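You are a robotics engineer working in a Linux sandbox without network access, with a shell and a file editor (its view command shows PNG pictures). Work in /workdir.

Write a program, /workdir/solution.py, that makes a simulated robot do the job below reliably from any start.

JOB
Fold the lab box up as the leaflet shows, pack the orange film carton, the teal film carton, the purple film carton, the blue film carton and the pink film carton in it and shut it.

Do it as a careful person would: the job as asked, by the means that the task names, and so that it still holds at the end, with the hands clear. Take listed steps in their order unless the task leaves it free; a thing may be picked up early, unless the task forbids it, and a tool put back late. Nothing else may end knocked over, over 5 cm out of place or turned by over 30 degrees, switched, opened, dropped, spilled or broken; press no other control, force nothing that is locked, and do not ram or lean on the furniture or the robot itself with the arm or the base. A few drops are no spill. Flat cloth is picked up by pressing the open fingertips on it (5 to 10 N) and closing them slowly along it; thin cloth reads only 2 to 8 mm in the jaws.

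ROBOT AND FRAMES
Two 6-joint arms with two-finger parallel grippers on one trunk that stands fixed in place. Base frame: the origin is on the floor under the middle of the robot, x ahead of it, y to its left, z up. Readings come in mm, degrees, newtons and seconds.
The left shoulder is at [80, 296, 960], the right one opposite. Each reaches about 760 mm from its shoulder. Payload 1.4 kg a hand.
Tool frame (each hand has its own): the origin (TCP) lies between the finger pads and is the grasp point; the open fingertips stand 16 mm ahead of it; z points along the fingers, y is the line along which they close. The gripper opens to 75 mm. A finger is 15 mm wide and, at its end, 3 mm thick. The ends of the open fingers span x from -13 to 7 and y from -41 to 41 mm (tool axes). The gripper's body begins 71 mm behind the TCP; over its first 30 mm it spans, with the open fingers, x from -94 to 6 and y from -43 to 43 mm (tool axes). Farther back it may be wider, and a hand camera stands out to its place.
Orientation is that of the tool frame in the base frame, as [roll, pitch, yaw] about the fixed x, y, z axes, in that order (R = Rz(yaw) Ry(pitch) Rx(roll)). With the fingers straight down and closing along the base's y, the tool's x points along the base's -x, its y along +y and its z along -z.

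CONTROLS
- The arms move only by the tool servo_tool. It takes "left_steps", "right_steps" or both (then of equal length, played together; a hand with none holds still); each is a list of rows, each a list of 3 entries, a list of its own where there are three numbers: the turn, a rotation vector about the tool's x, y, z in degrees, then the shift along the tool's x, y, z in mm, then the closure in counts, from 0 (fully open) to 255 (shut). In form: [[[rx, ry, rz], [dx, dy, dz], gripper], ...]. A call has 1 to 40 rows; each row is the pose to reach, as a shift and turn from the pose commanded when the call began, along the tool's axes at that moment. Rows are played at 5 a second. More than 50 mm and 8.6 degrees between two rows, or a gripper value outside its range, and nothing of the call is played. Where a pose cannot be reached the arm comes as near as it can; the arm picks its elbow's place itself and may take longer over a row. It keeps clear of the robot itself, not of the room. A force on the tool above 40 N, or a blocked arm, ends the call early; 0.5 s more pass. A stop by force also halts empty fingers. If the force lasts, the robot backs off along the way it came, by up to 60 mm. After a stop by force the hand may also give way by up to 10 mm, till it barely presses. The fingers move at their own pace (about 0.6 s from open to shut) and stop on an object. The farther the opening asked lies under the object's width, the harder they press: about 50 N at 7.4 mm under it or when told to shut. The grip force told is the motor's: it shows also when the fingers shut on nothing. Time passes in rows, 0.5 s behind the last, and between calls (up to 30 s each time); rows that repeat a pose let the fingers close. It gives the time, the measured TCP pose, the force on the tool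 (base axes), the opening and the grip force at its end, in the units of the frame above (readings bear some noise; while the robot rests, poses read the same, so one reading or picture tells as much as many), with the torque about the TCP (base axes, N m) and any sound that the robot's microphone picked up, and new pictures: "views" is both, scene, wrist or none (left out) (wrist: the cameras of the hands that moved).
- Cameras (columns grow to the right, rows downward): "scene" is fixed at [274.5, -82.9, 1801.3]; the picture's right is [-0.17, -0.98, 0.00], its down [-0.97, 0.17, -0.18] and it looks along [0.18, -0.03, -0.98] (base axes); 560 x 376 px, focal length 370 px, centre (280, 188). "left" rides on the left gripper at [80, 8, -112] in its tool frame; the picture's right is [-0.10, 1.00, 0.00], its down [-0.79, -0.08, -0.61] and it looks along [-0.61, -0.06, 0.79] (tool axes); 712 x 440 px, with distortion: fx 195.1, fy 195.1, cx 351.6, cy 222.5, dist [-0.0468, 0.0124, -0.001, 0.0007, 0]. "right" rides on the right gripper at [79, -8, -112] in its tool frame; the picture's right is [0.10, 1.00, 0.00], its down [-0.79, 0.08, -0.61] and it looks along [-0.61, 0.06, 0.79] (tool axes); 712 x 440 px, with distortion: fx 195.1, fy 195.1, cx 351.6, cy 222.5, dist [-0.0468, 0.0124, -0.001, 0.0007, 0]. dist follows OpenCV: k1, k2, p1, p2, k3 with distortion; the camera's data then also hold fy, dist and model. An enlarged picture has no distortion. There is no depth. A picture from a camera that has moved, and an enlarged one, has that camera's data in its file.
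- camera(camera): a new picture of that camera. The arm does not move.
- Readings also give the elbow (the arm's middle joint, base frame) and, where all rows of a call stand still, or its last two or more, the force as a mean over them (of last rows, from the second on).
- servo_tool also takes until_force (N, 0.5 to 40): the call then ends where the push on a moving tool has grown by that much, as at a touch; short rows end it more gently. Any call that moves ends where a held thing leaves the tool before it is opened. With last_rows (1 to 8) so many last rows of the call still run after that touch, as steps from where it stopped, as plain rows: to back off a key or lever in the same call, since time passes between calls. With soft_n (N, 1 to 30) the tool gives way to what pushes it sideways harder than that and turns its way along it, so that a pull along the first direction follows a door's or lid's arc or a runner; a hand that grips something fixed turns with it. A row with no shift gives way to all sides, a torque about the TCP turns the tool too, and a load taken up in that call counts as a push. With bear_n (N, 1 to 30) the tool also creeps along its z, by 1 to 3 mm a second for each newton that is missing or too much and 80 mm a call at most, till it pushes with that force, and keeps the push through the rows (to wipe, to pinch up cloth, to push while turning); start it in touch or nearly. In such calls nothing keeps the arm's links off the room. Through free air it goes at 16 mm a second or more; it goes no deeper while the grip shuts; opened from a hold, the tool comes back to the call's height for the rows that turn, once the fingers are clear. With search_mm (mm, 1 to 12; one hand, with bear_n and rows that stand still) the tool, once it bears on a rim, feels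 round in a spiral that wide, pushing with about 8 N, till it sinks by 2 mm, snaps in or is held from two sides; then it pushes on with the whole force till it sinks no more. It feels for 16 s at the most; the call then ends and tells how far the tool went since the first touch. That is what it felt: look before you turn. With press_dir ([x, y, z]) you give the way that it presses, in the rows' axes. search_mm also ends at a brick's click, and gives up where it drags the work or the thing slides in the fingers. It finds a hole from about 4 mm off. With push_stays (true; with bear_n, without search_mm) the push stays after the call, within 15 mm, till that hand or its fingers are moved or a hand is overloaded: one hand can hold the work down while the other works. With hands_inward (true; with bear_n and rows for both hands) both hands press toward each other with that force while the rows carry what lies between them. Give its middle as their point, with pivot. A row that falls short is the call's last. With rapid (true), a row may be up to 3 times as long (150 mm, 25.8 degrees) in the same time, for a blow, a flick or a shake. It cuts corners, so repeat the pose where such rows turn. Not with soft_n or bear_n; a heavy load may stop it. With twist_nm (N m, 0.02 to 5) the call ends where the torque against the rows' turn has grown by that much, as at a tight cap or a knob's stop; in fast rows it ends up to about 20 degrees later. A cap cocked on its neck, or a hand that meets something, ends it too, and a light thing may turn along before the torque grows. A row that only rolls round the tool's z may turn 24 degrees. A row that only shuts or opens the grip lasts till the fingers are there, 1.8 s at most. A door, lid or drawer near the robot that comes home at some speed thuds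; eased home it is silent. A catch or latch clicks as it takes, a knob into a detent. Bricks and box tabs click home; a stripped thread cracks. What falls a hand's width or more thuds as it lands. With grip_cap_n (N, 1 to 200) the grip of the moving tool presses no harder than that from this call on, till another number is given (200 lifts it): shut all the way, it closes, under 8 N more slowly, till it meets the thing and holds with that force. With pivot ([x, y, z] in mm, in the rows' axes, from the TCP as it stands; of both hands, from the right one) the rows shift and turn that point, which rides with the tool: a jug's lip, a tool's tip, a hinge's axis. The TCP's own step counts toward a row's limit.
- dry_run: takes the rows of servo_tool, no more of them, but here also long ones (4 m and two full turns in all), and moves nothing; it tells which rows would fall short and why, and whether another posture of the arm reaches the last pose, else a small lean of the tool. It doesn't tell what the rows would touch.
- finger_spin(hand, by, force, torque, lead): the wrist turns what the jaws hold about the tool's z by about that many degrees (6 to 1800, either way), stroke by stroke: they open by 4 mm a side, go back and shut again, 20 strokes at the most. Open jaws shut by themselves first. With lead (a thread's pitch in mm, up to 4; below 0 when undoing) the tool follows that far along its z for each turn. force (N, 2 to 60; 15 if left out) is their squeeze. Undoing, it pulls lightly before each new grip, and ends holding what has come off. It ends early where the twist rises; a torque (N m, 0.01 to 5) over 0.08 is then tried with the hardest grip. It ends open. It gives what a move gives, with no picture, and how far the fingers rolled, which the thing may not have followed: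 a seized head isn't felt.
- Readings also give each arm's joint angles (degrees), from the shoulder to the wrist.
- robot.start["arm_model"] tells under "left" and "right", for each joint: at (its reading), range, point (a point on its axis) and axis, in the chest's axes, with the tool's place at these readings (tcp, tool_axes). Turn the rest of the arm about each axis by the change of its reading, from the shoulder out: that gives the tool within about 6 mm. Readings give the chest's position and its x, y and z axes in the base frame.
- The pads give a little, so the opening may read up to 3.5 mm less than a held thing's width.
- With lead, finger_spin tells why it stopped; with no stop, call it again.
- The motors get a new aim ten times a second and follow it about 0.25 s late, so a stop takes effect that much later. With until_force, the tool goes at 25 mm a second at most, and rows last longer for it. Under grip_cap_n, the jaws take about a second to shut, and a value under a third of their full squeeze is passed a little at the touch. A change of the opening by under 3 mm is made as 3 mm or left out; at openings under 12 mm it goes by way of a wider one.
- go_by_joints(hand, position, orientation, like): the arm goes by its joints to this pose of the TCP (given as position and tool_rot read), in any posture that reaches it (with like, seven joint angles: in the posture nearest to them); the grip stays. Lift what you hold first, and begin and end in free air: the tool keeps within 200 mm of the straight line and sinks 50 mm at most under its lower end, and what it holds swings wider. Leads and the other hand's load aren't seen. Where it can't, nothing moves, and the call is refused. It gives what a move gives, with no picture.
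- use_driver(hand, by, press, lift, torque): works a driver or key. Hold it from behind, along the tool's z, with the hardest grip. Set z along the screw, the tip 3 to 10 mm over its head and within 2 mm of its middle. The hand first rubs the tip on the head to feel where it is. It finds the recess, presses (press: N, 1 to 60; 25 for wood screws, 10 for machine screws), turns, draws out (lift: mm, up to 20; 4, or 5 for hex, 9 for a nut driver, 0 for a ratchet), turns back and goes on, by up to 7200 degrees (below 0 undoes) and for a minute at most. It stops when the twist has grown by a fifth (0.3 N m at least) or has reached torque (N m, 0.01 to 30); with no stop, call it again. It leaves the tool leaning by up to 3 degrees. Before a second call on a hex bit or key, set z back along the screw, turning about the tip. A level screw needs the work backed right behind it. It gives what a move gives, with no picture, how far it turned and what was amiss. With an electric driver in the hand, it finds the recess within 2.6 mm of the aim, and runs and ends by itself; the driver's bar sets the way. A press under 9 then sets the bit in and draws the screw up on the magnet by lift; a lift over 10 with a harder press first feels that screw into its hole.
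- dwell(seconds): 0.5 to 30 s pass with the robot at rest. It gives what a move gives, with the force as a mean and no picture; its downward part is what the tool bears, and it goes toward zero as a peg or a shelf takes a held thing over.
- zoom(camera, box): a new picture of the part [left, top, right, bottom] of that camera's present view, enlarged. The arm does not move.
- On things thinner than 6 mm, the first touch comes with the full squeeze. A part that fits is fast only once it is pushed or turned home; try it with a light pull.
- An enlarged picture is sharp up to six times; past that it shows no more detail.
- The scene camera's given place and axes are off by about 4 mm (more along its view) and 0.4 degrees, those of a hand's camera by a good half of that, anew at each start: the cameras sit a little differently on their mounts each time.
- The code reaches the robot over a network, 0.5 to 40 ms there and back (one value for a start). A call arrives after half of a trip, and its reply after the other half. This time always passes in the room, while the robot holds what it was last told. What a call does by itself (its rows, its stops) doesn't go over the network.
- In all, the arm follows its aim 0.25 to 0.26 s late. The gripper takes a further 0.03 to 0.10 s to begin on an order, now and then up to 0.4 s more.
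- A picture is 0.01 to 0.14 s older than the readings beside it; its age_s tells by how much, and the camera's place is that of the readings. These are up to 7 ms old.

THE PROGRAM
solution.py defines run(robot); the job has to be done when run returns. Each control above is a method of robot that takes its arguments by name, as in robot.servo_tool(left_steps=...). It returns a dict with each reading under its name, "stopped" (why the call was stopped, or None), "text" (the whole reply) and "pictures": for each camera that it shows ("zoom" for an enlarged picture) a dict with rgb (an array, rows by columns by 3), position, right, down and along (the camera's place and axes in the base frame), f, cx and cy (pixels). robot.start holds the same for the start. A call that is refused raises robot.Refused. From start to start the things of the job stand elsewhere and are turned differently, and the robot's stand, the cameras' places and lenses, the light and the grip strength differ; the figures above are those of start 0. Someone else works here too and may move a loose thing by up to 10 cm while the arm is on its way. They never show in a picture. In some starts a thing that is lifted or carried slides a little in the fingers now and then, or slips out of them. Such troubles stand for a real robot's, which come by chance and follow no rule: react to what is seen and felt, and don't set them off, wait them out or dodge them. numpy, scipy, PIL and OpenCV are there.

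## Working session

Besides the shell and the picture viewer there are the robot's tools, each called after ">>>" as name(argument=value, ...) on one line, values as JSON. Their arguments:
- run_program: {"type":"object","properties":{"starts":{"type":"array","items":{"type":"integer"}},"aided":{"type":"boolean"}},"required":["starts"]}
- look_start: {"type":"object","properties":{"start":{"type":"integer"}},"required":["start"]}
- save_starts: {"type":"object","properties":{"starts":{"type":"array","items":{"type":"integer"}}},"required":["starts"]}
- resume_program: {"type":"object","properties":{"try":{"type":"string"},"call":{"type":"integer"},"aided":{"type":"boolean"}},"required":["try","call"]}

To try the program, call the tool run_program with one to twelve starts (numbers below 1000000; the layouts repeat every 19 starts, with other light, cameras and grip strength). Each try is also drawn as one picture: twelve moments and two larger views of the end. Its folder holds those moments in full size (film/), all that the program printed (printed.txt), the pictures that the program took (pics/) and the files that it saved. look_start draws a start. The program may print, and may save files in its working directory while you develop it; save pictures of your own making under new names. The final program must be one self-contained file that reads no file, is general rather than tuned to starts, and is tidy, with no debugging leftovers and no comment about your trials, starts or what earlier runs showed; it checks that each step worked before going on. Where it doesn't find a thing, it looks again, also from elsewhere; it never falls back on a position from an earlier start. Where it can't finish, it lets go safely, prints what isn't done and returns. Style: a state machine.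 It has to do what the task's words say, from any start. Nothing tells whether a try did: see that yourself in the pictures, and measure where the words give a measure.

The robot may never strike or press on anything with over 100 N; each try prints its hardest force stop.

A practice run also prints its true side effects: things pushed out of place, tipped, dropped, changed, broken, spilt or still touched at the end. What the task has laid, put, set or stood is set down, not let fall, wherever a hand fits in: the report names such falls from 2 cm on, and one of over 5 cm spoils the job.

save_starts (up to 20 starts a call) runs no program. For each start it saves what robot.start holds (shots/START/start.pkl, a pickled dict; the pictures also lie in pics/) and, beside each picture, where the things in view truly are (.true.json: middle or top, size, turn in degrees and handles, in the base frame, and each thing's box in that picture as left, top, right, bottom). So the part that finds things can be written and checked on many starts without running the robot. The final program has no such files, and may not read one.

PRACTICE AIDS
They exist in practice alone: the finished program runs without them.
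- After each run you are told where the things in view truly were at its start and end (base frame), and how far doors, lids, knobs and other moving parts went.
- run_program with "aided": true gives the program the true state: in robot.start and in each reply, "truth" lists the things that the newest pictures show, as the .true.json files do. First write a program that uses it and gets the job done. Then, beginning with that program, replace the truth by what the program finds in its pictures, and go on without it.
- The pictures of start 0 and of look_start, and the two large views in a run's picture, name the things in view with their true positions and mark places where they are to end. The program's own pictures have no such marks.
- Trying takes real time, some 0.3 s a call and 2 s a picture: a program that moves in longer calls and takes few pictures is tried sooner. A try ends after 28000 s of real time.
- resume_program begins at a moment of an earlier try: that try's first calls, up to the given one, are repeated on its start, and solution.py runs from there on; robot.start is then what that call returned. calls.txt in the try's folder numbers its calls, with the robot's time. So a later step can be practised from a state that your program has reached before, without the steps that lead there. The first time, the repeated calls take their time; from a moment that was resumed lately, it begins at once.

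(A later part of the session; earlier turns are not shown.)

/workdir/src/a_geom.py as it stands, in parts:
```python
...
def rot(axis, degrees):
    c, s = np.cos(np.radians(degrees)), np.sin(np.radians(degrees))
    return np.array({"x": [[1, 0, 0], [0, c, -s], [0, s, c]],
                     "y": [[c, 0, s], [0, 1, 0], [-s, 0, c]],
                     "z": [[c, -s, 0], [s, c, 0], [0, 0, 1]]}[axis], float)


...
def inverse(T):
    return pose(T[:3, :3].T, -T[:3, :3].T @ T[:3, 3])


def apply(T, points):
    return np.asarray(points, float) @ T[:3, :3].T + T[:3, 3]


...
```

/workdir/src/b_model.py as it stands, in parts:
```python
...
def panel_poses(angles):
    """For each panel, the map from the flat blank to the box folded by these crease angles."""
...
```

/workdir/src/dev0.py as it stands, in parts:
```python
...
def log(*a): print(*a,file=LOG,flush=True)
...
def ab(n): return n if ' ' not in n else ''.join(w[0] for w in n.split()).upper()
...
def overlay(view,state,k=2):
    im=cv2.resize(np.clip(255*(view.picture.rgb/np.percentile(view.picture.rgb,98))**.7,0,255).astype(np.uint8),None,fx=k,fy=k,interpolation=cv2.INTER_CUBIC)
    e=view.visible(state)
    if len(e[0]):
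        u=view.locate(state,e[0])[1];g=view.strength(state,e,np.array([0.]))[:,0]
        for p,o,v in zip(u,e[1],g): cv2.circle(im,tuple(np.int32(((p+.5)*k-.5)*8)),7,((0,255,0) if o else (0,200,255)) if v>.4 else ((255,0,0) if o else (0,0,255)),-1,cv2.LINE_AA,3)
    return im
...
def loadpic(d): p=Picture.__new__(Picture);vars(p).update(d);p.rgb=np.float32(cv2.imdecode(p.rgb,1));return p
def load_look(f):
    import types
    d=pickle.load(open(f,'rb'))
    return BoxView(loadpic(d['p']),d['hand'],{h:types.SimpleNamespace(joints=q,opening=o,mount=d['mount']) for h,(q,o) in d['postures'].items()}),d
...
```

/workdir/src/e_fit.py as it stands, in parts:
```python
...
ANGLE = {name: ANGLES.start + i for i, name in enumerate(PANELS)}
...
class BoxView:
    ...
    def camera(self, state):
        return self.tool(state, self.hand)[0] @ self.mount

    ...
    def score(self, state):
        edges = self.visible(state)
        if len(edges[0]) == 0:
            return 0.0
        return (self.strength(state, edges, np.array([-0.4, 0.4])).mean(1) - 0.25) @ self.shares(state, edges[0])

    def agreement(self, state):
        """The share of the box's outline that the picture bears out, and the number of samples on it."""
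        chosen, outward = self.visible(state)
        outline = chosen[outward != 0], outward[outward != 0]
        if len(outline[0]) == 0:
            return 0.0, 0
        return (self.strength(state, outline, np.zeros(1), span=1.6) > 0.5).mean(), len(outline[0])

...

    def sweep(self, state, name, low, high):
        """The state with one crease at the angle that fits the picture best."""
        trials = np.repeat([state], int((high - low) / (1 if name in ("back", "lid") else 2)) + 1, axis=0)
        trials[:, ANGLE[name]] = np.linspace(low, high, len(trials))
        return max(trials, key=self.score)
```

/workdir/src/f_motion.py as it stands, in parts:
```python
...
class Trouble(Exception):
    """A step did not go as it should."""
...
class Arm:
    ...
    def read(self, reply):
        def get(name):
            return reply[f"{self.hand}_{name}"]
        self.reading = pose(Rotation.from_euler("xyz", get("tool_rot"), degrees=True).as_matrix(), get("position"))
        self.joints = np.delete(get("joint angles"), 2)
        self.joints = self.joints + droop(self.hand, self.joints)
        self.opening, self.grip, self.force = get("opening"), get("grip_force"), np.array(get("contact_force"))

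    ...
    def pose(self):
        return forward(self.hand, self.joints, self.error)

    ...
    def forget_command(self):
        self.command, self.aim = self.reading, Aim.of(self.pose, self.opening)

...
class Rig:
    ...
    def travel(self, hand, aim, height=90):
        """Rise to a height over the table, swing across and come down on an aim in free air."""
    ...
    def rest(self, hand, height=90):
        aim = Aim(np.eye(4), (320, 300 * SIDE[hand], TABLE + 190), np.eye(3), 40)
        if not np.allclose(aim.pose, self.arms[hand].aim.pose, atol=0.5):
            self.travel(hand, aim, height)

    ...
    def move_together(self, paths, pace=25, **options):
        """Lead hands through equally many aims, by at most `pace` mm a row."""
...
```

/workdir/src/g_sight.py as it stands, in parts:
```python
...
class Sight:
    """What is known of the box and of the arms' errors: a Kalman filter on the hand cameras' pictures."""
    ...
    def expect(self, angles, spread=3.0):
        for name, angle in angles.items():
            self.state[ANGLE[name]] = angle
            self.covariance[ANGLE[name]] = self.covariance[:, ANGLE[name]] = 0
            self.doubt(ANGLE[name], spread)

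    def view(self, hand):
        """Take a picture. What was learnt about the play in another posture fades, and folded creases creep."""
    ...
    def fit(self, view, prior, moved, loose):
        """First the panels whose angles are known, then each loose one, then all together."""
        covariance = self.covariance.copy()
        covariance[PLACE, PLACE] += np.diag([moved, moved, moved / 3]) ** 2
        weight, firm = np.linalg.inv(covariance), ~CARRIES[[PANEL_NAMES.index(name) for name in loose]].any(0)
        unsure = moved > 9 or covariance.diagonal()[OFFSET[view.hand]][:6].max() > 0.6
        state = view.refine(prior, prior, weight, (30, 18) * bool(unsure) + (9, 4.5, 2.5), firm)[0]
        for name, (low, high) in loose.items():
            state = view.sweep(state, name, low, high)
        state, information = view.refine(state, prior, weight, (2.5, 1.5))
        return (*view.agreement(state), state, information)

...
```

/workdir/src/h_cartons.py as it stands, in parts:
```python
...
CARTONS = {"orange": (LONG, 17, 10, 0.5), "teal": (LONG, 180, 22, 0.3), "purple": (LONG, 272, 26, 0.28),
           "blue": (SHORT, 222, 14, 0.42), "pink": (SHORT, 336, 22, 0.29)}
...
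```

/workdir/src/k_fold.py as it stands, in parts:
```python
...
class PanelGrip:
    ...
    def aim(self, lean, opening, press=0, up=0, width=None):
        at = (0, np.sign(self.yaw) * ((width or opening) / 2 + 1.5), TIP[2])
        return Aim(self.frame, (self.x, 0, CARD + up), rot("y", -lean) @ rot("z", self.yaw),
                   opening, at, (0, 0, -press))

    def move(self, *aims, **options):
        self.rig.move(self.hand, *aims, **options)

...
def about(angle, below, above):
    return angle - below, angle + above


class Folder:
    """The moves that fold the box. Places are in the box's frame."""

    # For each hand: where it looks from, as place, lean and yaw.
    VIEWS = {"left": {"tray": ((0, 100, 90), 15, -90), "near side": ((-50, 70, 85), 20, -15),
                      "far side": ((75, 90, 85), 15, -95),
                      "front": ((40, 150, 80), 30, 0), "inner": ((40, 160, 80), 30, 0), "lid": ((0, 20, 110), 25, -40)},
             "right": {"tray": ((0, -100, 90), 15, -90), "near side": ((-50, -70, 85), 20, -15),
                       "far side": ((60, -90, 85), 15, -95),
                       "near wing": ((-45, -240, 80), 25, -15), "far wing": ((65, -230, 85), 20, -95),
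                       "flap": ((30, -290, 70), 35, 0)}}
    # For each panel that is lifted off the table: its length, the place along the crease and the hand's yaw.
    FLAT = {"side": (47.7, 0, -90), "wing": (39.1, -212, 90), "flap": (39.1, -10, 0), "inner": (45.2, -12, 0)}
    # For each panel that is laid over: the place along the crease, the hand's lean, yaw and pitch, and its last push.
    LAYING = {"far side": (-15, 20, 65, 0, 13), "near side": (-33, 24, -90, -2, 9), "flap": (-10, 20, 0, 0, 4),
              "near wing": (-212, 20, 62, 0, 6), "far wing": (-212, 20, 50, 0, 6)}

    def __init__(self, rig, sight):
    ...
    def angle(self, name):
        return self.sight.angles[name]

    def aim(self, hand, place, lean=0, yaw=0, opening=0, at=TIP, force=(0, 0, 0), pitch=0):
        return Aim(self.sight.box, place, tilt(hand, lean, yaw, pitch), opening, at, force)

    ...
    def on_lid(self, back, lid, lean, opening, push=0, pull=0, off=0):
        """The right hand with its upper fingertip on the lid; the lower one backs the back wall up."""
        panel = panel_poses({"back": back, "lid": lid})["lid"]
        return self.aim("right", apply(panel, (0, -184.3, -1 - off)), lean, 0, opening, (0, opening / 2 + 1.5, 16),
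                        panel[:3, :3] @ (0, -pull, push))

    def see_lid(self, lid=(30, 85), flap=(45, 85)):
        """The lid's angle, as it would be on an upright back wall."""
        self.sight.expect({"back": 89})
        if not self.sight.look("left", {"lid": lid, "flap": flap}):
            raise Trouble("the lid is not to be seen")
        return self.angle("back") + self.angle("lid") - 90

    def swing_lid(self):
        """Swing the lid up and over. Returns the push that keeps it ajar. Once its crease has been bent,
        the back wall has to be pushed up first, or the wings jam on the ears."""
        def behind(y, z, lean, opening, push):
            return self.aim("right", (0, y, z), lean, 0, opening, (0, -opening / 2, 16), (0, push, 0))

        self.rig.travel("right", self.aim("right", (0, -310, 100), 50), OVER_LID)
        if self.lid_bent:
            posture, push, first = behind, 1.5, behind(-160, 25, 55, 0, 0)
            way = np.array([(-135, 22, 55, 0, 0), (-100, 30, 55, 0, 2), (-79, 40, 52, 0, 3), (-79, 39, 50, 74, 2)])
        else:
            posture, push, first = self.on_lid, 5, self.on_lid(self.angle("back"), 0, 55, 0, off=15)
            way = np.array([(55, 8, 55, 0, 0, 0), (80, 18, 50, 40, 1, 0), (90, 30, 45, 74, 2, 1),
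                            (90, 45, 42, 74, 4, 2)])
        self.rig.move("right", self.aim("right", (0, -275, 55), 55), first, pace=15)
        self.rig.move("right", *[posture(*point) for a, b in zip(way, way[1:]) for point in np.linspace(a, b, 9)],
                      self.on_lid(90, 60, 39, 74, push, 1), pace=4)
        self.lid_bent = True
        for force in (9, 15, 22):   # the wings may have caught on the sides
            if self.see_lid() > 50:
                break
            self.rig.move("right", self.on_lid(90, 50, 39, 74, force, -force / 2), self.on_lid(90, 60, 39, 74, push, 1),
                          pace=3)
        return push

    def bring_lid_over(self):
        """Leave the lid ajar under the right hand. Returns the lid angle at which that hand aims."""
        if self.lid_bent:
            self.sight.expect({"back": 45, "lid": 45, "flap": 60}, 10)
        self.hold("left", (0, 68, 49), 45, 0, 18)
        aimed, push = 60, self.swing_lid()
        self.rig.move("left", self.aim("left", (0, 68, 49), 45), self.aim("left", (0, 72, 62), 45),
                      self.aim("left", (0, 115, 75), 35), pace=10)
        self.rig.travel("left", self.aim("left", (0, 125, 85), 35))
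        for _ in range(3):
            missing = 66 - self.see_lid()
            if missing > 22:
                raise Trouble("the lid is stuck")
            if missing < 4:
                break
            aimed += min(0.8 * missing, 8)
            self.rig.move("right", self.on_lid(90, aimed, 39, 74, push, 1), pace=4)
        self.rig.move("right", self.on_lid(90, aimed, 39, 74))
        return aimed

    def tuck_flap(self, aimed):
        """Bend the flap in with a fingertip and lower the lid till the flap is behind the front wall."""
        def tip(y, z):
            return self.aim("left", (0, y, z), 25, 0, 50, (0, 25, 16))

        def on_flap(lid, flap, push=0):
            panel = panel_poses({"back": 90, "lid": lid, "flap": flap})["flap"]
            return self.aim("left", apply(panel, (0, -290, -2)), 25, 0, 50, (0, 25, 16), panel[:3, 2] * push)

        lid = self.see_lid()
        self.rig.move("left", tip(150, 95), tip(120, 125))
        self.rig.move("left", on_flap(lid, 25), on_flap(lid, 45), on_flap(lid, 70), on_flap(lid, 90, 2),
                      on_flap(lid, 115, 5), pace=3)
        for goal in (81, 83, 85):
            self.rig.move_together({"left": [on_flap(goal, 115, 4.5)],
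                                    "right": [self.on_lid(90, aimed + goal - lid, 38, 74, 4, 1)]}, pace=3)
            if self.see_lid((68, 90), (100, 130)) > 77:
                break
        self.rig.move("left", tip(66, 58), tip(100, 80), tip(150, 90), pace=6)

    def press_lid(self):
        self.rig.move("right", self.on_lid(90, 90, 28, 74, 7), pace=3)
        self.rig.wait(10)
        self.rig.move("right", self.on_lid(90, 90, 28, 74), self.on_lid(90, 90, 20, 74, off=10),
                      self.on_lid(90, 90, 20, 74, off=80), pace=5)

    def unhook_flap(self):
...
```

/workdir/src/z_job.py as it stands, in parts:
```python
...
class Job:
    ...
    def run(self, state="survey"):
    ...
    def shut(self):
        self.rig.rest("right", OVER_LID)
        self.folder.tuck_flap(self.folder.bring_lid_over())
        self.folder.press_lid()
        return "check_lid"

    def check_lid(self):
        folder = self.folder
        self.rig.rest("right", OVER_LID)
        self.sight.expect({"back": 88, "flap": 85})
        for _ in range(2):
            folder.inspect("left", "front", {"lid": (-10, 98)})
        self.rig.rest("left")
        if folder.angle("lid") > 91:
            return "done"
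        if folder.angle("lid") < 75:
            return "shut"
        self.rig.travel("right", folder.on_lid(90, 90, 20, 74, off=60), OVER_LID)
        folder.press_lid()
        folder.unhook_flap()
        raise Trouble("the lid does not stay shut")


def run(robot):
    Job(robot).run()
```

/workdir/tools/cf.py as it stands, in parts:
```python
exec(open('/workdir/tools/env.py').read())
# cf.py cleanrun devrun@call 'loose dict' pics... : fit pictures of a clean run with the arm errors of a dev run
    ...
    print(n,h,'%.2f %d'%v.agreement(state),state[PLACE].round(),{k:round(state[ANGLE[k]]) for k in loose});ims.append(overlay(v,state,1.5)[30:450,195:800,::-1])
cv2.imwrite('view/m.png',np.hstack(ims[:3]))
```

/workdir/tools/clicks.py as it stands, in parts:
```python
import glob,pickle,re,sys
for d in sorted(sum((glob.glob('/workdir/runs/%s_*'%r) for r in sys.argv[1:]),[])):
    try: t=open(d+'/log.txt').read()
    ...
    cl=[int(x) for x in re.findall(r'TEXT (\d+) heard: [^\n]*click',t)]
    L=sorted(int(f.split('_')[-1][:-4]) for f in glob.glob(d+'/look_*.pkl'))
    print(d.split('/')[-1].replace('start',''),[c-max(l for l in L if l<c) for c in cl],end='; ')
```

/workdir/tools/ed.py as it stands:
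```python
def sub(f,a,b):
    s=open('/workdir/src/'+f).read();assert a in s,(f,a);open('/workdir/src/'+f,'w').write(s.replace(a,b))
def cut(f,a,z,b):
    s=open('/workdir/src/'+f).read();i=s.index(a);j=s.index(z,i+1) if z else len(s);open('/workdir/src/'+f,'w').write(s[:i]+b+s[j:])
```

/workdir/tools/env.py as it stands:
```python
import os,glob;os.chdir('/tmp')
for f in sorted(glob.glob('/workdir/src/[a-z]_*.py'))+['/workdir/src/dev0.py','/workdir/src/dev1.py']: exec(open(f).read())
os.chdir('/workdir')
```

>>> resume_program(try="116_start102", call=886, aided=true)

```text
start 102: the program ran to its end; ended at 2077 s after 63 calls; force stops 0; side effects: lab box lid is still touched; picture: runs/129_start102/film.png
truly, at the start (base frame, mm): lab box middle [327.0, 110.0, 741.0], turned -168.0 degrees; orange film carton middle [585.0, 394.0, 754.0], turned 154.0 degrees; lab box inside top [327.0, 109.0, 743.0], turned -168.0 degrees; teal film carton middle [626.0, 60.0, 754.0], turned -79.0 degrees; purple film carton middle [541.0, 175.0, 754.0], turned 90.0 degrees; blue film carton middle [546.0, 16.0, 758.0], turned -84.0 degrees; pink film carton middle [519.0, 98.0, 758.0], turned 169.0 degrees; lab box wall top middle [299.0, 236.0, 741.0], turned to -0.0 degrees (shut 90.0, open 0.0); lab box inner wall middle [293.0, 262.0, 741.0], turned to 0.0 degrees (shut 90.0, open 0.0); lab box front wall middle [305.0, 209.0, 741.0], turned to -0.0 degrees (shut 90.0, open 0.0); lab box left front ear middle [408.0, 233.0, 741.0], turned to -0.0 degrees (shut 90.0, open 0.0); lab box right front ear middle [202.0, 188.0, 741.0], turned to -0.0 degrees (shut 90.0, open 0.0); lab box left side middle [430.0, 133.0, 741.0], turned to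 0.0 degrees (shut 90.0, open 0.0); lab box right side middle [224.0, 88.0, 741.0], turned to 0.0 degrees (shut 90.0, open 0.0); lab box lid flap middle [388.0, -170.0, 741.0], turned to 0.0 degrees (shut 90.0, open 0.0); lab box back wall middle [348.0, 12.0, 741.0], turned to -0.0 degrees (shut 90.0, open 0.0)
truly, at the end (base frame, mm): lab box middle [359.0, 64.0, 741.0], turned -176.0 degrees; orange film carton middle [315.0, 41.0, 757.0], turned -84.0 degrees; teal film carton middle [411.0, 49.0, 757.0], turned -88.0 degrees; purple film carton middle [363.0, 29.0, 757.0], turned -85.0 degrees; blue film carton middle [387.0, 105.0, 761.0], turned -171.0 degrees; pink film carton middle [325.0, 99.0, 761.0], turned -179.0 degrees; lab box back wall middle [365.0, -12.0, 766.0], turned to 90.4 degrees (shut 90.0, open 0.0); lab box lid middle [361.0, 36.0, 843.0], turned to 41.7 degrees (shut 90.0, open 0.0); lab box wall top middle [353.0, 138.0, 789.0], turned to 90.9 degrees (shut 90.0, open 0.0); lab box right back ear middle [311.0, -13.0, 765.0], turned to 90.1 degrees (shut 90.0, open 0.0); lab box left back ear middle [419.0, -4.0, 766.0], turned to 90.1 degrees (shut 90.0, open 0.0); lab box front wall middle [353.0, 141.0, 766.0], turned to 89.4 degrees (shut 90.0, open 0.0); lab box inner wall middle [354.0, 134.0, 766.0], turned to 88.2 degrees (shut 90.0, open 0.0); lab box lid flap middle [356.0, 103.0, 893.0], turned to 54.8 degrees (shut 90.0, open 0.0); lab box right lid wing middle [284.0, 46.0, 833.0], turned to 92.9 degrees (shut 90.0, open 0.0); lab box left lid wing middle [441.0, 58.0, 833.0], turned to 77.6 degrees (shut 90.0, open 0.0)
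truly, parts that move: lab box wall top turns from 90 (shut) to 0 (open) degrees: -0 at the start, -0 to 91.5 on the way, 90.9 at the end; lab box inner wall turns from 90 (shut) to 0 (open) degrees: 0 at the start, 0 to 88.2 on the way, 88.2 at the end; lab box front wall turns from 90 (shut) to 0 (open) degrees: -0 at the start, -0 to 90.6 on the way, 89.4 at the end; lab box left front ear turns from 90 (shut) to 0 (open) degrees: -0 at the start, -0 to -0 on the way, -0 at the end; lab box right front ear turns from 90 (shut) to 0 (open) degrees: -0 at the start, -0 to -0 on the way, -0 at the end; lab box left side turns from 90 (shut) to 0 (open) degrees: 0 at the start, 0 to 91.6 on the way, 91.5 at the end; lab box right side turns from 90 (shut) to 0 (open) degrees: 0 at the start, 0 to 91.6 on the way, 91.6 at the end; lab box lid flap turns from 90 (shut) to 0 (open) degrees: 0 at the start, 0 to 54.8 on the way, 54.8 at the end
```

```bash
cd /workdir && cat runs/129*/log.txt | tr -s ' ' | cut -c1-150 | tail -n +8 | head -40
```

```text
# shut 901 t=2036
 look 904 l 0.99 228 
 906 [None, 53, None, 92, 92] r [ -55 -339 190] [ -56 -340 192] o40 [3 0 1] [357 41 3]
 908 [None, 53, None, 92, 92] r [ -55 -339 190] [ -56 -340 192] o40 [3 0 2] [357 41 3]
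 912 [52, 53, None, 92, 92] r [ -3 -163 25] [ -9 -165 21] o0 [ 0 -1 1] [357 41 3]
 915 [85, 47, 55, None, None] r [ -2 -36 81] [ -3 -43 91] o74 [ -2 -12 7] [358 48 3]
 look 916 l 0.95 133 lid 41/47 flap 65/55
 918 [87, 45, 55, None, None] r [ 0 -26 81] [ -2 -41 90] o74 [ -4 -14 9] [358 48 3]
 look 919 l 0.95 132 lid 42/45 flap 64/55 FW 90/82
 921 [89, 44, 55, None, None] r [ 0 -26 81] [ -3 -38 90] o74 [ -4 -13 8] [358 48 3]
 look 922 l 0.95 133 lid 43/44 flap 63/55 FW 90/78
 924 [90, 42, 55, None, None] r [ 0 -26 81] [ -3 -37 90] o74 [ -4 -11 7] [358 48 3]
 926 [90, 42, 55, None, None] r [ -2 -42 81] [ -2 -39 91] o74 [-4 -3 4] [359 64 4]
 look 929 l 0.86 227 [-1 -5 0] lid 42/42 flap 58/55 FW 90/78
END 930 t=2076 rim 91 inner 88 front 89 FFE 90 NFE 90 FS 92 NS 92 flap 55 back 90 NW 93 FBE 90 NBE 90 FW 78 lid 42
```

```bash
cd /workdir && grep -n -A8 "^CARTONS" src/h_cartons.py; grep -n -B1 -A22 "def places\|def slots\|def pack(" src/m_pack.py | head -70; python3 - <<'E'
exec(open('/workdir/tools/env.py').read())
import glob,pickle
for d in sorted(glob.glob('runs/11[47]_*'))+['runs/125_start102']:
    fs=sorted(glob.glob(d+'/look_*.pkl'),key=lambda f:int(f.split('_')[-1][:-4]))[-8:]
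    for f in fs:
        x=pickle.load(open(f,'rb'))
        if 'bring_lid' in x['where'] and 'hold' in x['where']:
            T=lambda n:pose(rot('z',x['things'][n]['yaw']-180),x['things'][n]['centre'])
            o=[]
            for n in('blue','pink'):
                D=inverse(T('lab box'))@T(n+' film carton');s=CARTONS[n];o.append('%.0f'%max(apply(D,(a*s[0]/2,b*s[1]/2,0))[1] for a in(1,-1) for b in(1,-1)))
            print(d[5:].replace('start',''),*o,*['%s %.1f'%(ab(k),x['ang'][k]) for k in('far wing','near wing','far side','near side','flap')])
E
```

```text
7:CARTONS = {"orange": (LONG, 17, 10, 0.5), "teal": (LONG, 180, 22, 0.3), "purple": (LONG, 272, 26, 0.28),
8-           "blue": (SHORT, 222, 14, 0.42), "pink": (SHORT, 336, 22, 0.29)}
9-CUBE = np.array([(x, y, z) for x in (-0.5, 0.5) for y in (-0.5, 0.5) for z in (0, 1)])
10-TOP = np.array(list(product(np.linspace(-0.5, 0.5, 13), np.linspace(-0.5, 0.5, 6), [1])))
11-COMPASS = np.array([rot("z", angle)[:2, 0] for angle in range(0, 360, 10)])
12-
13-
14-def colour_mask(picture, name):
15-    _, hue, tolerance, saturation = CARTONS[name]
317-
318:    def pack(self, name):
319-        """Try to pack a carton. Returns False if there is no way to."""
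320-        plan = self.plan_packing(name)
321-        if plan and self.pick(name, plan[0]):
322-            self.lay_in(plan[1])
323-        return bool(plan)
324-
325-    def drag(self, name):
326-        """Try to drag a carton nearer. Returns False if there is no way to, or no need."""
327-        plan = self.plan_drag(name)
328-        if plan:
329-            self.pull(name, *plan)
330-        return bool(plan)
331-
332-    def lay_in(self, turn):
333-        hand, name, held = self.load
334-        for _ in range(3):
335-            self.rig.travel(hand, Aim.of(self.rig.arms[hand].raised(self.place_in_box(name)[0] @ turn @ inverse(held),
336-                                                                    90), 0), self.clear_height())
337-            self.sight.look(hand)
338-            held = self.in_hand(hand, name, held)
339-            if self.put(hand, name, held, *[place @ turn for place in self.place_in_box(name)]):
340-                self.packed[name] = self.next_place(name)Traceback (most recent call last):
  File "<stdin>", line 11, in <module>
  File "<stdin>", line 11, in <genexpr>
TypeError: unsupported operand type(s) for /: 'tuple' and 'int'
```

```bash
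cd /workdir && grep -n "^LONG\|^SHORT" src/h_cartons.py; grep -n -A14 "def next_place" src/m_pack.py; cat > tools/shutstats.py <<'E'
exec(open('/workdir/tools/env.py').read())
import glob,pickle
for d in sorted(sum((glob.glob('runs/%s_*'%r) for r in sys.argv[1:]),[])):
    fs=sorted(glob.glob(d+'/look_*.pkl'),key=lambda f:int(f.split('_')[-1][:-4]))[-12:]
    for f in fs:
        x=pickle.load(open(f,'rb'))
        if 'bring_lid' in x['where'] and 'hold' in x['where']:
            T=lambda n:pose(rot('z',x['things'][n]['yaw']-180),x['things'][n]['centre'])
            o=[]
            for n in('blue','pink'):
                D=inverse(T('lab box'))@T(n+' film carton');s=CARTONS[n][0];o.append('%.0f'%max(apply(D,(a*s[0]/2,b*s[1]/2,0))[1] for a in(1,-1) for b in(1,-1)))
            print(d[5:].replace('start',''),*o,*['%s %.1f'%(ab(k),x['ang'][k]) for k in('far wing','near wing','far side','near side','flap')])
E
python3 tools/shutstats.py 114 117 125
```

```text
5:LONG, SHORT = (75.0, 28.0, 28.0), (58.0, 37.0, 37.0)
169:    def next_place(self, name):
170-        return next(place for place in PLACES[CARTONS[name][0]] if place not in self.packed.values())
171-
172-    def place_in_box(self, name):
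173-        *places, yaw = self.packed.get(name) or self.next_place(name)
174-        return [self.sight.box @ pose(rot("z", yaw), (*place, CARD)) for place in places]
175-
176-    def plan_packing(self, name):
177-        """A grasp that also fits into the box, and the half turn that the carton is to get there."""
178-        size, obstacles, places = CARTONS[name][0], self.obstacles(name), self.place_in_box(name)
179-        for grasp, turn in product(GRASPS[size], (pose(), pose(rot("z", 180)))):
180-            if (grasp.exact and self.fits(grasp, self.cartons[name], obstacles)
181-                    and self.fits(grasp, shift(0, 0, 25) @ places[0] @ turn, obstacles, size[1])
182-                    and all(self.rig.arms[grasp.hand].reaches(place @ turn @ grasp.pose, 5) for place in places)):
183-                return grasp, turn
114_1 51 49 FW 90.6 NW 89.8 FS 89.3 NS 89.4 flap 65.5
114_11 50 51 FW 87.4 NW 89.9 FS 89.6 NS 89.6 flap 61.1
114_12 46 53 FW 91.7 NW 89.4 FS 89.3 NS 89.3 flap 63.8
114_14 48 48 FW 91.0 NW 89.6 FS 89.6 NS 89.5 flap 65.5
114_15 51 50 FW 87.6 NW 89.7 FS 88.9 NS 89.0 flap 65.4
114_17 50 51 FW 89.8 NW 89.7 FS 89.1 NS 89.1 flap 63.0
114_18 49 49 FW 88.6 NW 89.8 FS 89.2 NS 89.3 flap 64.5
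114_19 50 51 FW 102.3 NW 90.1 FS 89.2 NS 89.2 flap 67.8
117_102 49 48 FW 89.6 NW 89.6 FS 89.7 NS 89.8 flap 63.9
117_105 51 50 FW 87.2 NW 89.8 FS 88.9 NS 88.9 flap 64.5
117_108 49 49 FW 90.1 NW 89.8 FS 89.7 NS 89.7 flap 63.1
117_111 50 51 FW 95.0 NW 89.2 FS 89.7 NS 89.7 flap 65.9
125_102 50 47 FW 88.8 NW 89.5 FS 89.5 NS 89.6 flap 67.2
```

```bash
cd /workdir && python3 - <<'E'
exec(open('/workdir/tools/ed.py').read())
cut('k_fold.py','        for force in (9, 15, 22):','        return push\n','')
sub('k_fold.py','''        self.rig.move("right", self.on_lid(90, aimed, 39, 74))
        return aimed''','''        return aimed''')
cut('k_fold.py','    def tuck_flap(self, aimed):','    def press_lid(self):','''    def tuck_flap(self, aimed):
        """Bend the flap in with a fingertip and lower the lid till the flap is behind the front wall.
        Returns False if the flap is seen outside it."""
        def tip(y, z):
            return self.aim("left", (0, y, z), 25, 0, 50, (0, 25, 16))

        def on_flap(lid, flap, push=0):
            panel = panel_poses({"back": 90, "lid": lid, "flap": flap})["flap"]
            return self.aim("left", apply(panel, (0, -290, -2)), 25, 0, 50, (0, 25, 16), panel[:3, 2] * push)

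        self.rig.move("right", self.on_lid(90, aimed, 39, 74), pace=4)
        lid = self.see_lid((30, 96))
        if lid > 76:
            return True
        self.rig.move("left", tip(150, 95), tip(120, 125))
        self.rig.move("left", on_flap(lid, 20), on_flap(lid, 45), on_flap(lid, 70), on_flap(lid, 90, 2),
                      on_flap(lid, 115, 4), pace=3)
        for goal in GOALS():
            self.rig.move_together({"left": [on_flap(goal, 115, 4)],
                                    "right": [self.on_lid(90, aimed + goal - lid, 38, 74, 4, 1)]}, pace=3)
            if self.see_lid((66, 90), (98, 122)) > 75.5:
                break
        self.rig.move("left", tip(66, 58), tip(100, 80), self.aim("left", (0, 130, 85), 35, 0, 50), pace=6)
        return self.see_lid((60, 96), (35, 100)) > 75 and self.angle("flap") > 70

'''.replace('GOALS()','(80, 82, 84, 86)'))
sub('z_job.py','''        self.folder.tuck_flap(self.folder.bring_lid_over())
''','''        aimed = self.folder.bring_lid_over()
        if not any(self.folder.tuck_flap(aimed) for _ in range(3)):
            raise Trouble("the flap does not go in")
''')
E
cat > src/x2.py <<'E'
def go(tag):
    for a in JOB.rig.arms.values(): a.forget_command()
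    JOB.folder.lid_bent=False
    import inspect,textwrap
    src=textwrap.dedent(open('/workdir/src/k_fold.py').read().split('    def tuck_flap')[1].split('    def press_lid')[0].join(['    def tuck_flap','']))
    good=Folder.tuck_flap;exec(src.replace('(80, 82, 84, 86)','(73,)'),globals());n=[0]
    def t(s,a):
        n[0]+=1;r=(tuck_flap if n[0]==1 else good)(s,a);log('->',r);return r
    Folder.tuck_flap=t
    JOB.run(tag)
E
./mk 'FROM="117_start102@843";FATAL=True;VERB=1' x2
```

```text
(no output)
```

>>> resume_program(try="116_start102", call=819, aided=true)

```text
start 102: the program ran to its end; ended at 1896 s after 43 calls; force stops 0; side effects: none; picture: runs/130_start102/film.png
truly, at the start (base frame, mm): lab box middle [327.0, 110.0, 741.0], turned -168.0 degrees; orange film carton middle [585.0, 394.0, 754.0], turned 154.0 degrees; lab box inside top [327.0, 109.0, 743.0], turned -168.0 degrees; teal film carton middle [626.0, 60.0, 754.0], turned -79.0 degrees; purple film carton middle [541.0, 175.0, 754.0], turned 90.0 degrees; blue film carton middle [546.0, 16.0, 758.0], turned -84.0 degrees; pink film carton middle [519.0, 98.0, 758.0], turned 169.0 degrees; lab box wall top middle [299.0, 236.0, 741.0], turned to -0.0 degrees (shut 90.0, open 0.0); lab box inner wall middle [293.0, 262.0, 741.0], turned to 0.0 degrees (shut 90.0, open 0.0); lab box front wall middle [305.0, 209.0, 741.0], turned to -0.0 degrees (shut 90.0, open 0.0); lab box left front ear middle [408.0, 233.0, 741.0], turned to -0.0 degrees (shut 90.0, open 0.0); lab box right front ear middle [202.0, 188.0, 741.0], turned to -0.0 degrees (shut 90.0, open 0.0); lab box left side middle [430.0, 133.0, 741.0], turned to 0.0 degrees (shut 90.0,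 open 0.0); lab box right side middle [224.0, 88.0, 741.0], turned to 0.0 degrees (shut 90.0, open 0.0); lab box lid flap middle [388.0, -170.0, 741.0], turned to 0.0 degrees (shut 90.0, open 0.0); lab box back wall middle [348.0, 12.0, 741.0], turned to -0.0 degrees (shut 90.0, open 0.0)
truly, at the end (base frame, mm): lab box middle [351.0, 23.0, 741.0], turned -179.0 degrees; lab box inside top [351.0, 21.0, 743.0], turned -179.0 degrees; lab box wall top middle [349.0, 97.0, 789.0], turned to 91.9 degrees (shut 90.0, open 0.0); lab box front wall middle [349.0, 100.0, 766.0], turned to 89.4 degrees (shut 90.0, open 0.0); lab box inner wall middle [349.0, 93.0, 766.0], turned to 87.2 degrees (shut 90.0, open 0.0); lab box back wall middle [353.0, -54.0, 766.0], turned to 87.5 degrees (shut 90.0, open 0.0); lab box lid middle [351.0, 16.0, 786.0], turned to 94.9 degrees (shut 90.0, open 0.0); lab box right side middle [269.0, 21.0, 766.0], turned to 89.7 degrees (shut 90.0, open 0.0); lab box right lid wing middle [274.0, 16.0, 768.0], turned to 89.5 degrees (shut 90.0, open 0.0); yellow-dotted cap middle [365.0, 575.0, 746.0], turned 90.0 degrees; lab box left side middle [432.0, 25.0, 766.0], turned to 89.7 degrees (shut 90.0, open 0.0); blue-dotted cap middle [460.0, 575.0, 746.0], turned 90.0 degrees; white-taped lens middle [465.0, 665.0, 776.0], turned -95.0 degrees
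truly, parts that move: lab box wall top turns from 90 (shut) to 0 (open) degrees: -0 at the start, -0 to 92 on the way, 91.9 at the end; lab box inner wall turns from 90 (shut) to 0 (open) degrees: 0 at the start, 0 to 87.2 on the way, 87.2 at the end; lab box front wall turns from 90 (shut) to 0 (open) degrees: -0 at the start, -0 to 90.5 on the way, 89.4 at the end; lab box left front ear turns from 90 (shut) to 0 (open) degrees: -0 at the start, -0 to -0 on the way, -0 at the end; lab box right front ear turns from 90 (shut) to 0 (open) degrees: -0 at the start, -0 to 89.6 on the way, 89.6 at the end; lab box left side turns from 90 (shut) to 0 (open) degrees: 0 at the start, 0 to 89.7 on the way, 89.7 at the end; lab box right side turns from 90 (shut) to 0 (open) degrees: 0 at the start, 0 to 89.7 on the way, 89.7 at the end; lab box lid flap turns from 90 (shut) to 0 (open) degrees: 0 at the start, 0 to 103.7 on the way, 84.7 at the end
The box is folded, packed and shut.
```

```bash
cd /workdir && cat runs/130*/log.txt | tr -s ' ' | cut -c1-150 | head -40
```

```text
# shut 844 t=1810
 look 849 l 0.97 238 NBE 94/85
 look 860 l 1.00 112 lid 63/60 flap 73/68
 look 862 l 1.00 157 lid 65/64 flap 63/68
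 look 864 l 1.00 109 lid 62/61 flap 81/68
 look 868 l 1.00 97 lid 74/74 flap 95/104
 look 870 l 0.99 164 lid 74/80 flap 58/92
-> False
 look 872 l 0.96 171 lid 92/80 flap 63/92
-> True
# check_lid 875 t=1882
 look 880 l 1.00 168 lid 95/95
 look 883 l 1.00 167 lid 95/95
END 886 t=1895 rim 92 inner 87 front 89 FFE 90 NFE 90 FS 90 NS 90 flap 85 back 88 NW 90 FBE 89 NBE 89 FW 88 lid 95
```

```bash
cd /workdir && cat > tools/grid2.py <<'E'
exec(open('/workdir/tools/env.py').read())
ims=[]
for a in sys.argv[1:]:
    r,n=a.replace('_','_start').split('@');v,d=load_look('runs/%s/look_%s.pkl'%(r,n));s=d['state'].copy();print(a,'true',[round(d['ang'][k]) for k in('back','lid','flap')],'est',[round(s[ANGLE[k]]) for k in('back','lid','flap')])
    s[ANGLE['back']]=88;R=[]
    for l in range(56,97,1):
        for f in range(35,116,8):
            s[ANGLE['lid']],s[ANGLE['flap']]=l,f;R.append((round(v.score(s)),l,f))
    R.sort(reverse=True);o=[]
    for x in R:
        if all(abs(x[1]-y[1])>3 or abs(x[2]-y[2])>20 for y in o): o.append(x)
    print(o[:5]);ims.append(overlay(v,d['state'],1.5)[30:400,195:700,::-1])
cv2.imwrite('view/m.png',np.hstack(ims[:3]))
E
python3 tools/grid2.py 130_102@868 130_102@870 130_102@872 130_102@864 127_102@873 125_102@877
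```

```text
130_102@868 true [87, 74, 104] est [88, 74, 95]
[(122, 74, 107), (111, 74, 75), (101, 78, 99), (100, 93, 83), (100, 63, 115)]
130_102@870 true [86, 80, 92] est [87, 74, 58]
[(115, 78, 107), (108, 91, 59), (108, 73, 75), (107, 91, 115), (106, 91, 91)]
130_102@872 true [86, 80, 92] est [88, 92, 63]
[(116, 78, 107), (110, 91, 59), (110, 73, 75), (108, 91, 115), (107, 91, 91)]
130_102@864 true [90, 61, 68] est [90, 62, 81]
[(110, 64, 91), (105, 64, 115), (102, 65, 67), (94, 81, 115), (92, 81, 91)]
127_102@873 true [87, 87, 48] est [93, 80, 85]
[(33, 86, 35), (23, 91, 51), (23, 84, 59), (21, 79, 67), (20, 82, 35)]
125_102@877 true [86, 78, 111] est [89, 63, 111]
[(116, 77, 115), (105, 76, 91), (101, 83, 115), (99, 83, 91), (98, 77, 67)]
```

View /workdir/view/m.png

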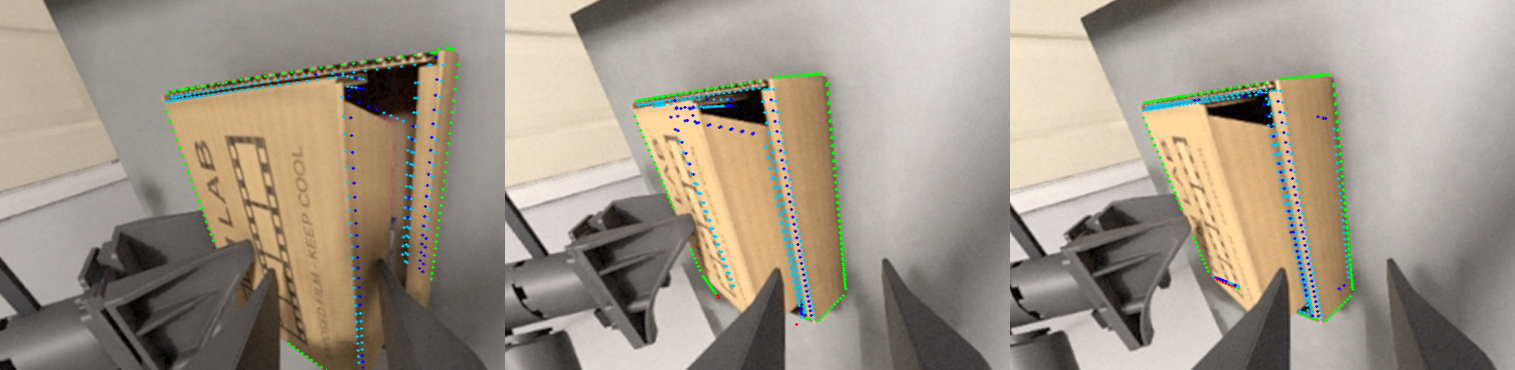

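```bash
cd /workdir && cat > src/x2.py <<'E'
def go(tag):
    for a in JOB.rig.arms.values(): a.forget_command()
    f=JOB.folder;f.lid_bent=False;r=JOB.rig
    def views():
        for p,l,y in (((0,130,85),35,0),((-40,135,70),45,0),((-30,140,50),55,0),((50,140,60),50,0),((-30,130,60),45,25)):
            r.move("left",f.aim("left",p,l,y,50),pace=10);S.camera(camera='left')
            f.see_lid(about(S.ang['lid'],1,1),about(S.ang['flap'],2,2))
        r.move("left",f.aim("left",(0,130,85),35,0,50),pace=10)
    aimed=f.bring_lid_over();views()
    r.move("right",f.on_lid(90,82,38,74,4,1),pace=3);views()
    log('->',f.tuck_flap(aimed));views()
    f.press_lid();JOB.run('check_lid')
E
./mk 'FROM="117_start102@843";FATAL=True;VERB=1' x2
```

```text
(no output)
```

>>> resume_program(try="116_start102", call=819, aided=true)

```text
start 102: the program ran to its end; ended at 1927 s after 88 calls; force stops 0; side effects: none; picture: runs/131_start102/film.png
truly, at the start (base frame, mm): lab box middle [327.0, 110.0, 741.0], turned -168.0 degrees; orange film carton middle [585.0, 394.0, 754.0], turned 154.0 degrees; lab box inside top [327.0, 109.0, 743.0], turned -168.0 degrees; teal film carton middle [626.0, 60.0, 754.0], turned -79.0 degrees; purple film carton middle [541.0, 175.0, 754.0], turned 90.0 degrees; blue film carton middle [546.0, 16.0, 758.0], turned -84.0 degrees; pink film carton middle [519.0, 98.0, 758.0], turned 169.0 degrees; lab box wall top middle [299.0, 236.0, 741.0], turned to -0.0 degrees (shut 90.0, open 0.0); lab box inner wall middle [293.0, 262.0, 741.0], turned to 0.0 degrees (shut 90.0, open 0.0); lab box front wall middle [305.0, 209.0, 741.0], turned to -0.0 degrees (shut 90.0, open 0.0); lab box left front ear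 middle [408.0, 233.0, 741.0], turned to -0.0 degrees (shut 90.0, open 0.0); lab box right front ear middle [202.0, 188.0, 741.0], turned to -0.0 degrees (shut 90.0, open 0.0); lab box left side middle [430.0, 133.0, 741.0], turned to 0.0 degrees (shut 90.0, open 0.0); lab box right side middle [224.0, 88.0, 741.0], turned to 0.0 degrees (shut 90.0, open 0.0); lab box lid flap middle [388.0, -170.0, 741.0], turned to 0.0 degrees (shut 90.0, open 0.0); lab box back wall middle [348.0, 12.0, 741.0], turned to -0.0 degrees (shut 90.0, open 0.0)
truly, at the end (base frame, mm): lab box middle [351.0, 23.0, 741.0], turned -179.0 degrees; lab box inside top [351.0, 22.0, 743.0], turned -179.0 degrees; lab box wall top middle [349.0, 97.0, 789.0], turned to 91.9 degrees (shut 90.0, open 0.0); lab box front wall middle [349.0, 100.0, 766.0], turned to 89.4 degrees (shut 90.0, open 0.0); lab box inner wall middle [349.0, 93.0, 766.0], turned to 87.2 degrees (shut 90.0, open 0.0); lab box back wall middle [353.0, -54.0, 766.0], turned to 87.5 degrees (shut 90.0, open 0.0); lab box lid middle [351.0, 16.0, 786.0], turned to 95.1 degrees (shut 90.0, open 0.0); lab box right side middle [269.0, 22.0, 766.0], turned to 89.7 degrees (shut 90.0, open 0.0); lab box right lid wing middle [274.0, 17.0, 768.0], turned to 89.5 degrees (shut 90.0, open 0.0); yellow-dotted cap middle [365.0, 575.0, 746.0], turned 90.0 degrees; lab box left side middle [432.0, 25.0, 766.0], turned to 89.7 degrees (shut 90.0, open 0.0); blue-dotted cap middle [460.0, 575.0, 746.0], turned 90.0 degrees; green-taped lens middle [365.0, 665.0, 773.0], turned -105.0 degrees; white-taped lens middle [465.0, 665.0, 776.0], turned -95.0 degrees
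truly, parts that move: lab box wall top turns from 90 (shut) to 0 (open) degrees: -0 at the start, -0 to 92 on the way, 91.9 at the end; lab box inner wall turns from 90 (shut) to 0 (open) degrees: 0 at the start, 0 to 87.2 on the way, 87.2 at the end; lab box front wall turns from 90 (shut) to 0 (open) degrees: -0 at the start, -0 to 89.6 on the way, 89.4 at the end; lab box left front ear turns from 90 (shut) to 0 (open) degrees: -0 at the start, -0 to -0 on the way, -0 at the end; lab box right front ear turns from 90 (shut) to 0 (open) degrees: -0 at the start, -0 to 89.6 on the way, 89.6 at the end; lab box left side turns from 90 (shut) to 0 (open) degrees: 0 at the start, 0 to 89.7 on the way, 89.7 at the end; lab box right side turns from 90 (shut) to 0 (open) degrees: 0 at the start, 0 to 89.7 on the way, 89.7 at the end; lab box lid flap turns from 90 (shut) to 0 (open) degrees: 0 at the start, 0 to 107.2 on the way, 84.5 at the end
The box is folded, packed and shut.
```

```bash
cd /workdir && cat runs/131*/log.txt | tr -s ' ' | cut -c1-150 | head -40
```

```text
 look 847 l 0.97 239 NBE 94/85
 look 858 l 1.00 119 lid 62/59 flap 72/68
 look 860 l 1.00 158 lid 65/65 flap 62/68
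 look 863 l 1.00 157 lid 65/65 flap 68/68
 look 866 l 1.00 170 lid 65/65 flap 68/68
 look 869 l 0.97 174 lid 65/65 flap 67/?
 look 872 l 1.00 150 lid 66/65 flap 67/68
 look 875 l 1.00 143 lid 66/65 flap 67/68
 look 880 l 1.00 133 lid 81/81 flap 62/62
 look 883 l 1.00 138 lid 82/81 flap 61/62
 look 886 l 1.00 139 lid 82/82 flap 61/61
 look 889 l 0.85 149 lid 81/82 flap 61/61
 look 892 l 1.00 144 lid 82/82 flap 60/60
 look 895 l 1.00 156 lid 66/68 flap 70/60
 look 899 l 1.00 88 lid 83/82 flap 113/107
 look 901 l 0.92 154 lid 91/85 flap 59/91
-> False
 look 904 l 1.00 164 lid 85/85 flap 91/91
 look 907 l 1.00 139 lid 85/85 flap 91/91
 look 910 l 1.00 139 lid 85/85 flap 91/91
 look 913 l 1.00 153 lid 85/86 flap 91/?
 look 916 l 1.00 145 lid 86/86 flap 91/91
# check_lid 920 t=1913
 look 925 l 1.00 168 lid 95/95
 look 928 l 1.00 168 lid 95/95
END 931 t=1926 rim 92 inner 87 front 89 FFE 90 NFE 90 FS 90 NS 90 flap 84 back 88 NW 90 FBE 89 NBE 89 FW 88 lid 95
```

```bash
cd /workdir && python3 tools/grid2.py $(for n in 883 907 916 863 866 869 872 875 880 886 889 892 904 910 913 901; do echo -n "131_102@$n "; done) | paste - - | sed 's/131_102@//; s/ est \[[^]]*\]//' | cut -c1-95 | sort -n
```

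```text
863 true [90, 65, 68]	[(125, 70, 51), (124, 68, 75), (120, 86, 99), (120, 70, 99), (119, 90, 10
866 true [90, 65, 68]	[(112, 68, 67), (109, 67, 99), (98, 72, 43), (98, 68, 43), (95, 91, 115)]
869 true [90, 65, 68]	[(105, 68, 67), (91, 67, 91), (89, 67, 115), (81, 72, 43), (81, 67, 43)]
872 true [90, 65, 68]	[(104, 68, 75), (99, 68, 115), (89, 71, 51), (82, 83, 91), (79, 83, 115)]
875 true [90, 65, 68]	[(117, 68, 83), (112, 68, 107), (101, 68, 59), (95, 86, 91), (94, 68, 35)
880 true [90, 81, 62]	[(98, 85, 51), (73, 77, 67), (71, 87, 75), (69, 81, 59), (68, 77, 43)]
883 true [90, 81, 62]	[(92, 85, 59), (85, 87, 35), (62, 80, 67), (59, 84, 99), (58, 80, 43)]
886 true [90, 82, 61]	[(82, 85, 59), (77, 88, 35), (61, 84, 83), (60, 82, 115), (57, 94, 67)]
889 true [90, 82, 61]	[(59, 87, 35), (58, 85, 59), (38, 81, 59), (36, 81, 83), (32, 83, 35)]
892 true [90, 82, 60]	[(107, 86, 51), (91, 88, 75), (82, 86, 115), (80, 84, 91), (78, 90, 43)]
901 true [87, 85, 91]	[(124, 84, 91), (122, 91, 115), (121, 91, 91), (121, 91, 59), (117, 84, 1
904 true [87, 85, 91]	[(124, 84, 83), (121, 91, 115), (121, 91, 59), (120, 91, 91), (120, 84, 1
907 true [87, 85, 91]	[(107, 84, 99), (101, 91, 107), (101, 76, 107), (100, 91, 83), (98, 92, 4
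910 true [87, 85, 91]	[(91, 84, 107), (83, 84, 83), (80, 94, 59), (80, 91, 91), (78, 95, 35)]
913 true [87, 86, 91]	[(99, 84, 99), (86, 79, 35), (83, 79, 115), (82, 79, 91), (79, 91, 107)]
916 true [87, 86, 91]	[(116, 85, 115), (116, 85, 91), (107, 92, 59), (106, 91, 115), (105, 91, 
```

View /workdir/view/m.png

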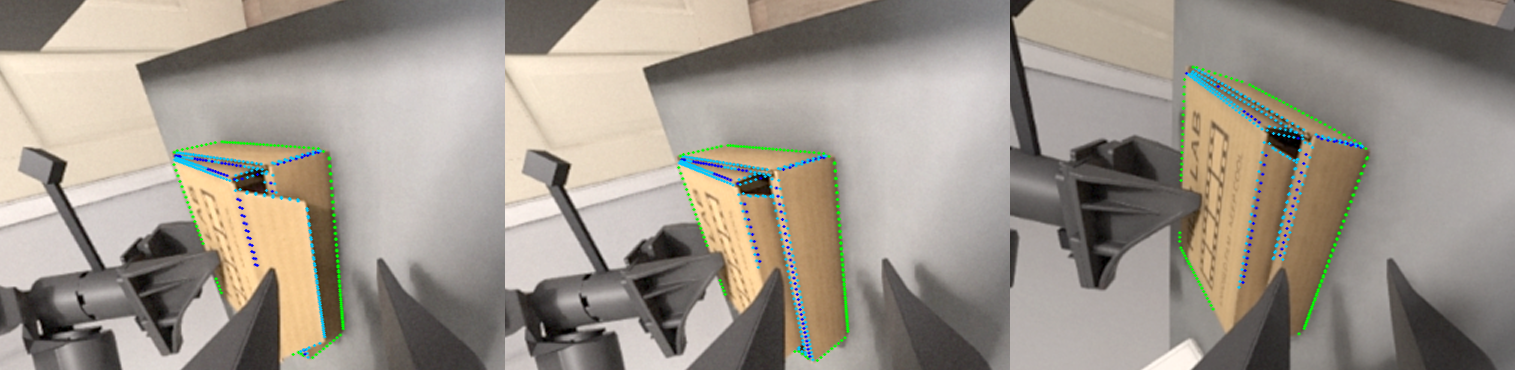

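```bash
cd /workdir && python3 - <<'E'
exec(open('/workdir/tools/ed.py').read())
s=open('src/e_fit.py').read();s=s[:s.index('    def sweep(self')]+'''    def sweep(self, state, ranges):
        """The state with some creases at the angles, within their ranges, that fit the picture best."""
        steps = {"back": 1, "lid": 1, "flap": 10 if "lid" in ranges else 2}
        angles = list(product(*[np.linspace(low, high, int((high - low) / steps.get(name, 2)) + 1)
                                for name, (low, high) in ranges.items()]))
        trials = np.repeat([state], len(angles), axis=0)
        trials[:, [ANGLE[name] for name in ranges]] = angles
        return max(trials, key=self.score)
''';open('src/e_fit.py','w').write(s)
sub('g_sight.py','''        for name, (low, high) in loose.items():
            state = view.sweep(state, name, low, high)
''','''        for ranges in [loose] if "lid" in loose else [{name: loose[name]} for name in loose]:
            state = view.sweep(state, ranges)
''')
sub('k_fold.py','''"lid": ((0, 20, 110), 25, -40)},''','''"lid": ((0, 20, 110), 25, -40),
                      "flap": ((-35, 138, 60), 50, 0)},''')
sub('k_fold.py','''        self.rig.travel("left", self.aim("left", (0, 125, 85), 35))
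''','''        self.rig.travel("left", self.aim("left", *self.VIEWS["left"]["flap"]), 60)
''')
sub('k_fold.py','self.aim("left", (0, 130, 85), 35, 0, 50), pace=6)','self.aim("left", *self.VIEWS["left"]["flap"]), pace=6)')
sub('k_fold.py','lid=(30, 85), flap=(45, 85)','lid=(30, 96), flap=(55, 75)')
sub('k_fold.py','lid = self.see_lid((30, 96))','lid = self.see_lid(flap=(55, 95))')
sub('k_fold.py','(66, 90), (98, 122)','(66, 90), (100, 120)')
sub('k_fold.py','(60, 96), (35, 100)) > 75 and self.angle("flap") > 70','(60, 96), (40, 100)) > 75 and self.angle("flap") > 74')
cut('z_job.py','''        self.sight.expect({"back": 88, "flap": 85})''','''        self.rig.travel("right", folder.on_lid''','''        self.rig.travel("left", folder.aim("left", *folder.VIEWS["left"]["flap"]))
        lid = folder.see_lid((30, 98), (45, 85))
        self.rig.rest("left")
        if lid > 90:
            return "done"
        if lid < 72:
            return "shut"
''')
E
cat > /tmp/t.py <<'E'
exec(open('/workdir/tools/env.py').read())
import types,time
NS=types.SimpleNamespace
for a,lid,flap in (('131_start102/look_866',(30,96),(55,75)),('131_start102/look_869',(30,96),(55,95)),('131_start102/look_883',(60,96),(40,100)),('131_start102/look_886',(60,96),(40,100)),('131_start102/look_907',(60,96),(40,100)),('131_start102/look_910',(60,96),(40,100)),('125_start102/look_877',(66,90),(100,120)),('131_start102/look_899',(66,90),(100,120)),('131_start102/look_925',(30,98),(45,85)),('127_start102/look_873',(30,98),(45,85)),('127_start102/look_896',(30,98),(45,85))):
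    d=pickle.load(open('runs/%s.pkl'%a,'rb'));p=loadpic(d['p'])
    rig=NS(arms={h:NS(joints=q,opening=o,mount=d['mount']) for h,(q,o) in d['postures'].items()},picture=lambda h:p)
    s=Sight(rig);s.state,s.covariance,s.postures=d['prior'],d['cov'],d['old'];f=Folder(rig,s);t=time.time()
    print(a,'%.1f'%f.see_lid(lid,flap),round(f.angle('flap')),'true',round(d['ang']['back']+d['ang']['lid']-90,1),round(d['ang']['flap']),'%.2f %d'%s.last[0].agreement(s.state),'%.1fs'%(time.time()-t))
E
python3 /tmp/t.py
```

```text
131_start102/look_866 66.0 71 true 65.6 68 1.00 158 1.8s
131_start102/look_869 65.0 78 true 65.7 68 1.00 176 2.4s
131_start102/look_883 83.1 56 true 81.9 62 1.00 137 1.8s
131_start102/look_886 82.3 69 true 82.0 61 1.00 139 1.6s
131_start102/look_907 82.7 89 true 82.0 91 1.00 139 1.8s
131_start102/look_910 82.1 61 true 82.1 91 1.00 138 1.7s
125_start102/look_877 75.3 97 true 74.3 111 1.00 90 0.5s
131_start102/look_899 79.8 109 true 78.4 107 1.00 88 0.5s
131_start102/look_925 93.7 68 true 92.6 84 1.00 191 3.3s
127_start102/look_873 84.2 50 true 83.6 48 1.00 160 6.1s
127_start102/look_896 88.2 55 true 15.5 55 0.90 196 3.1s
```

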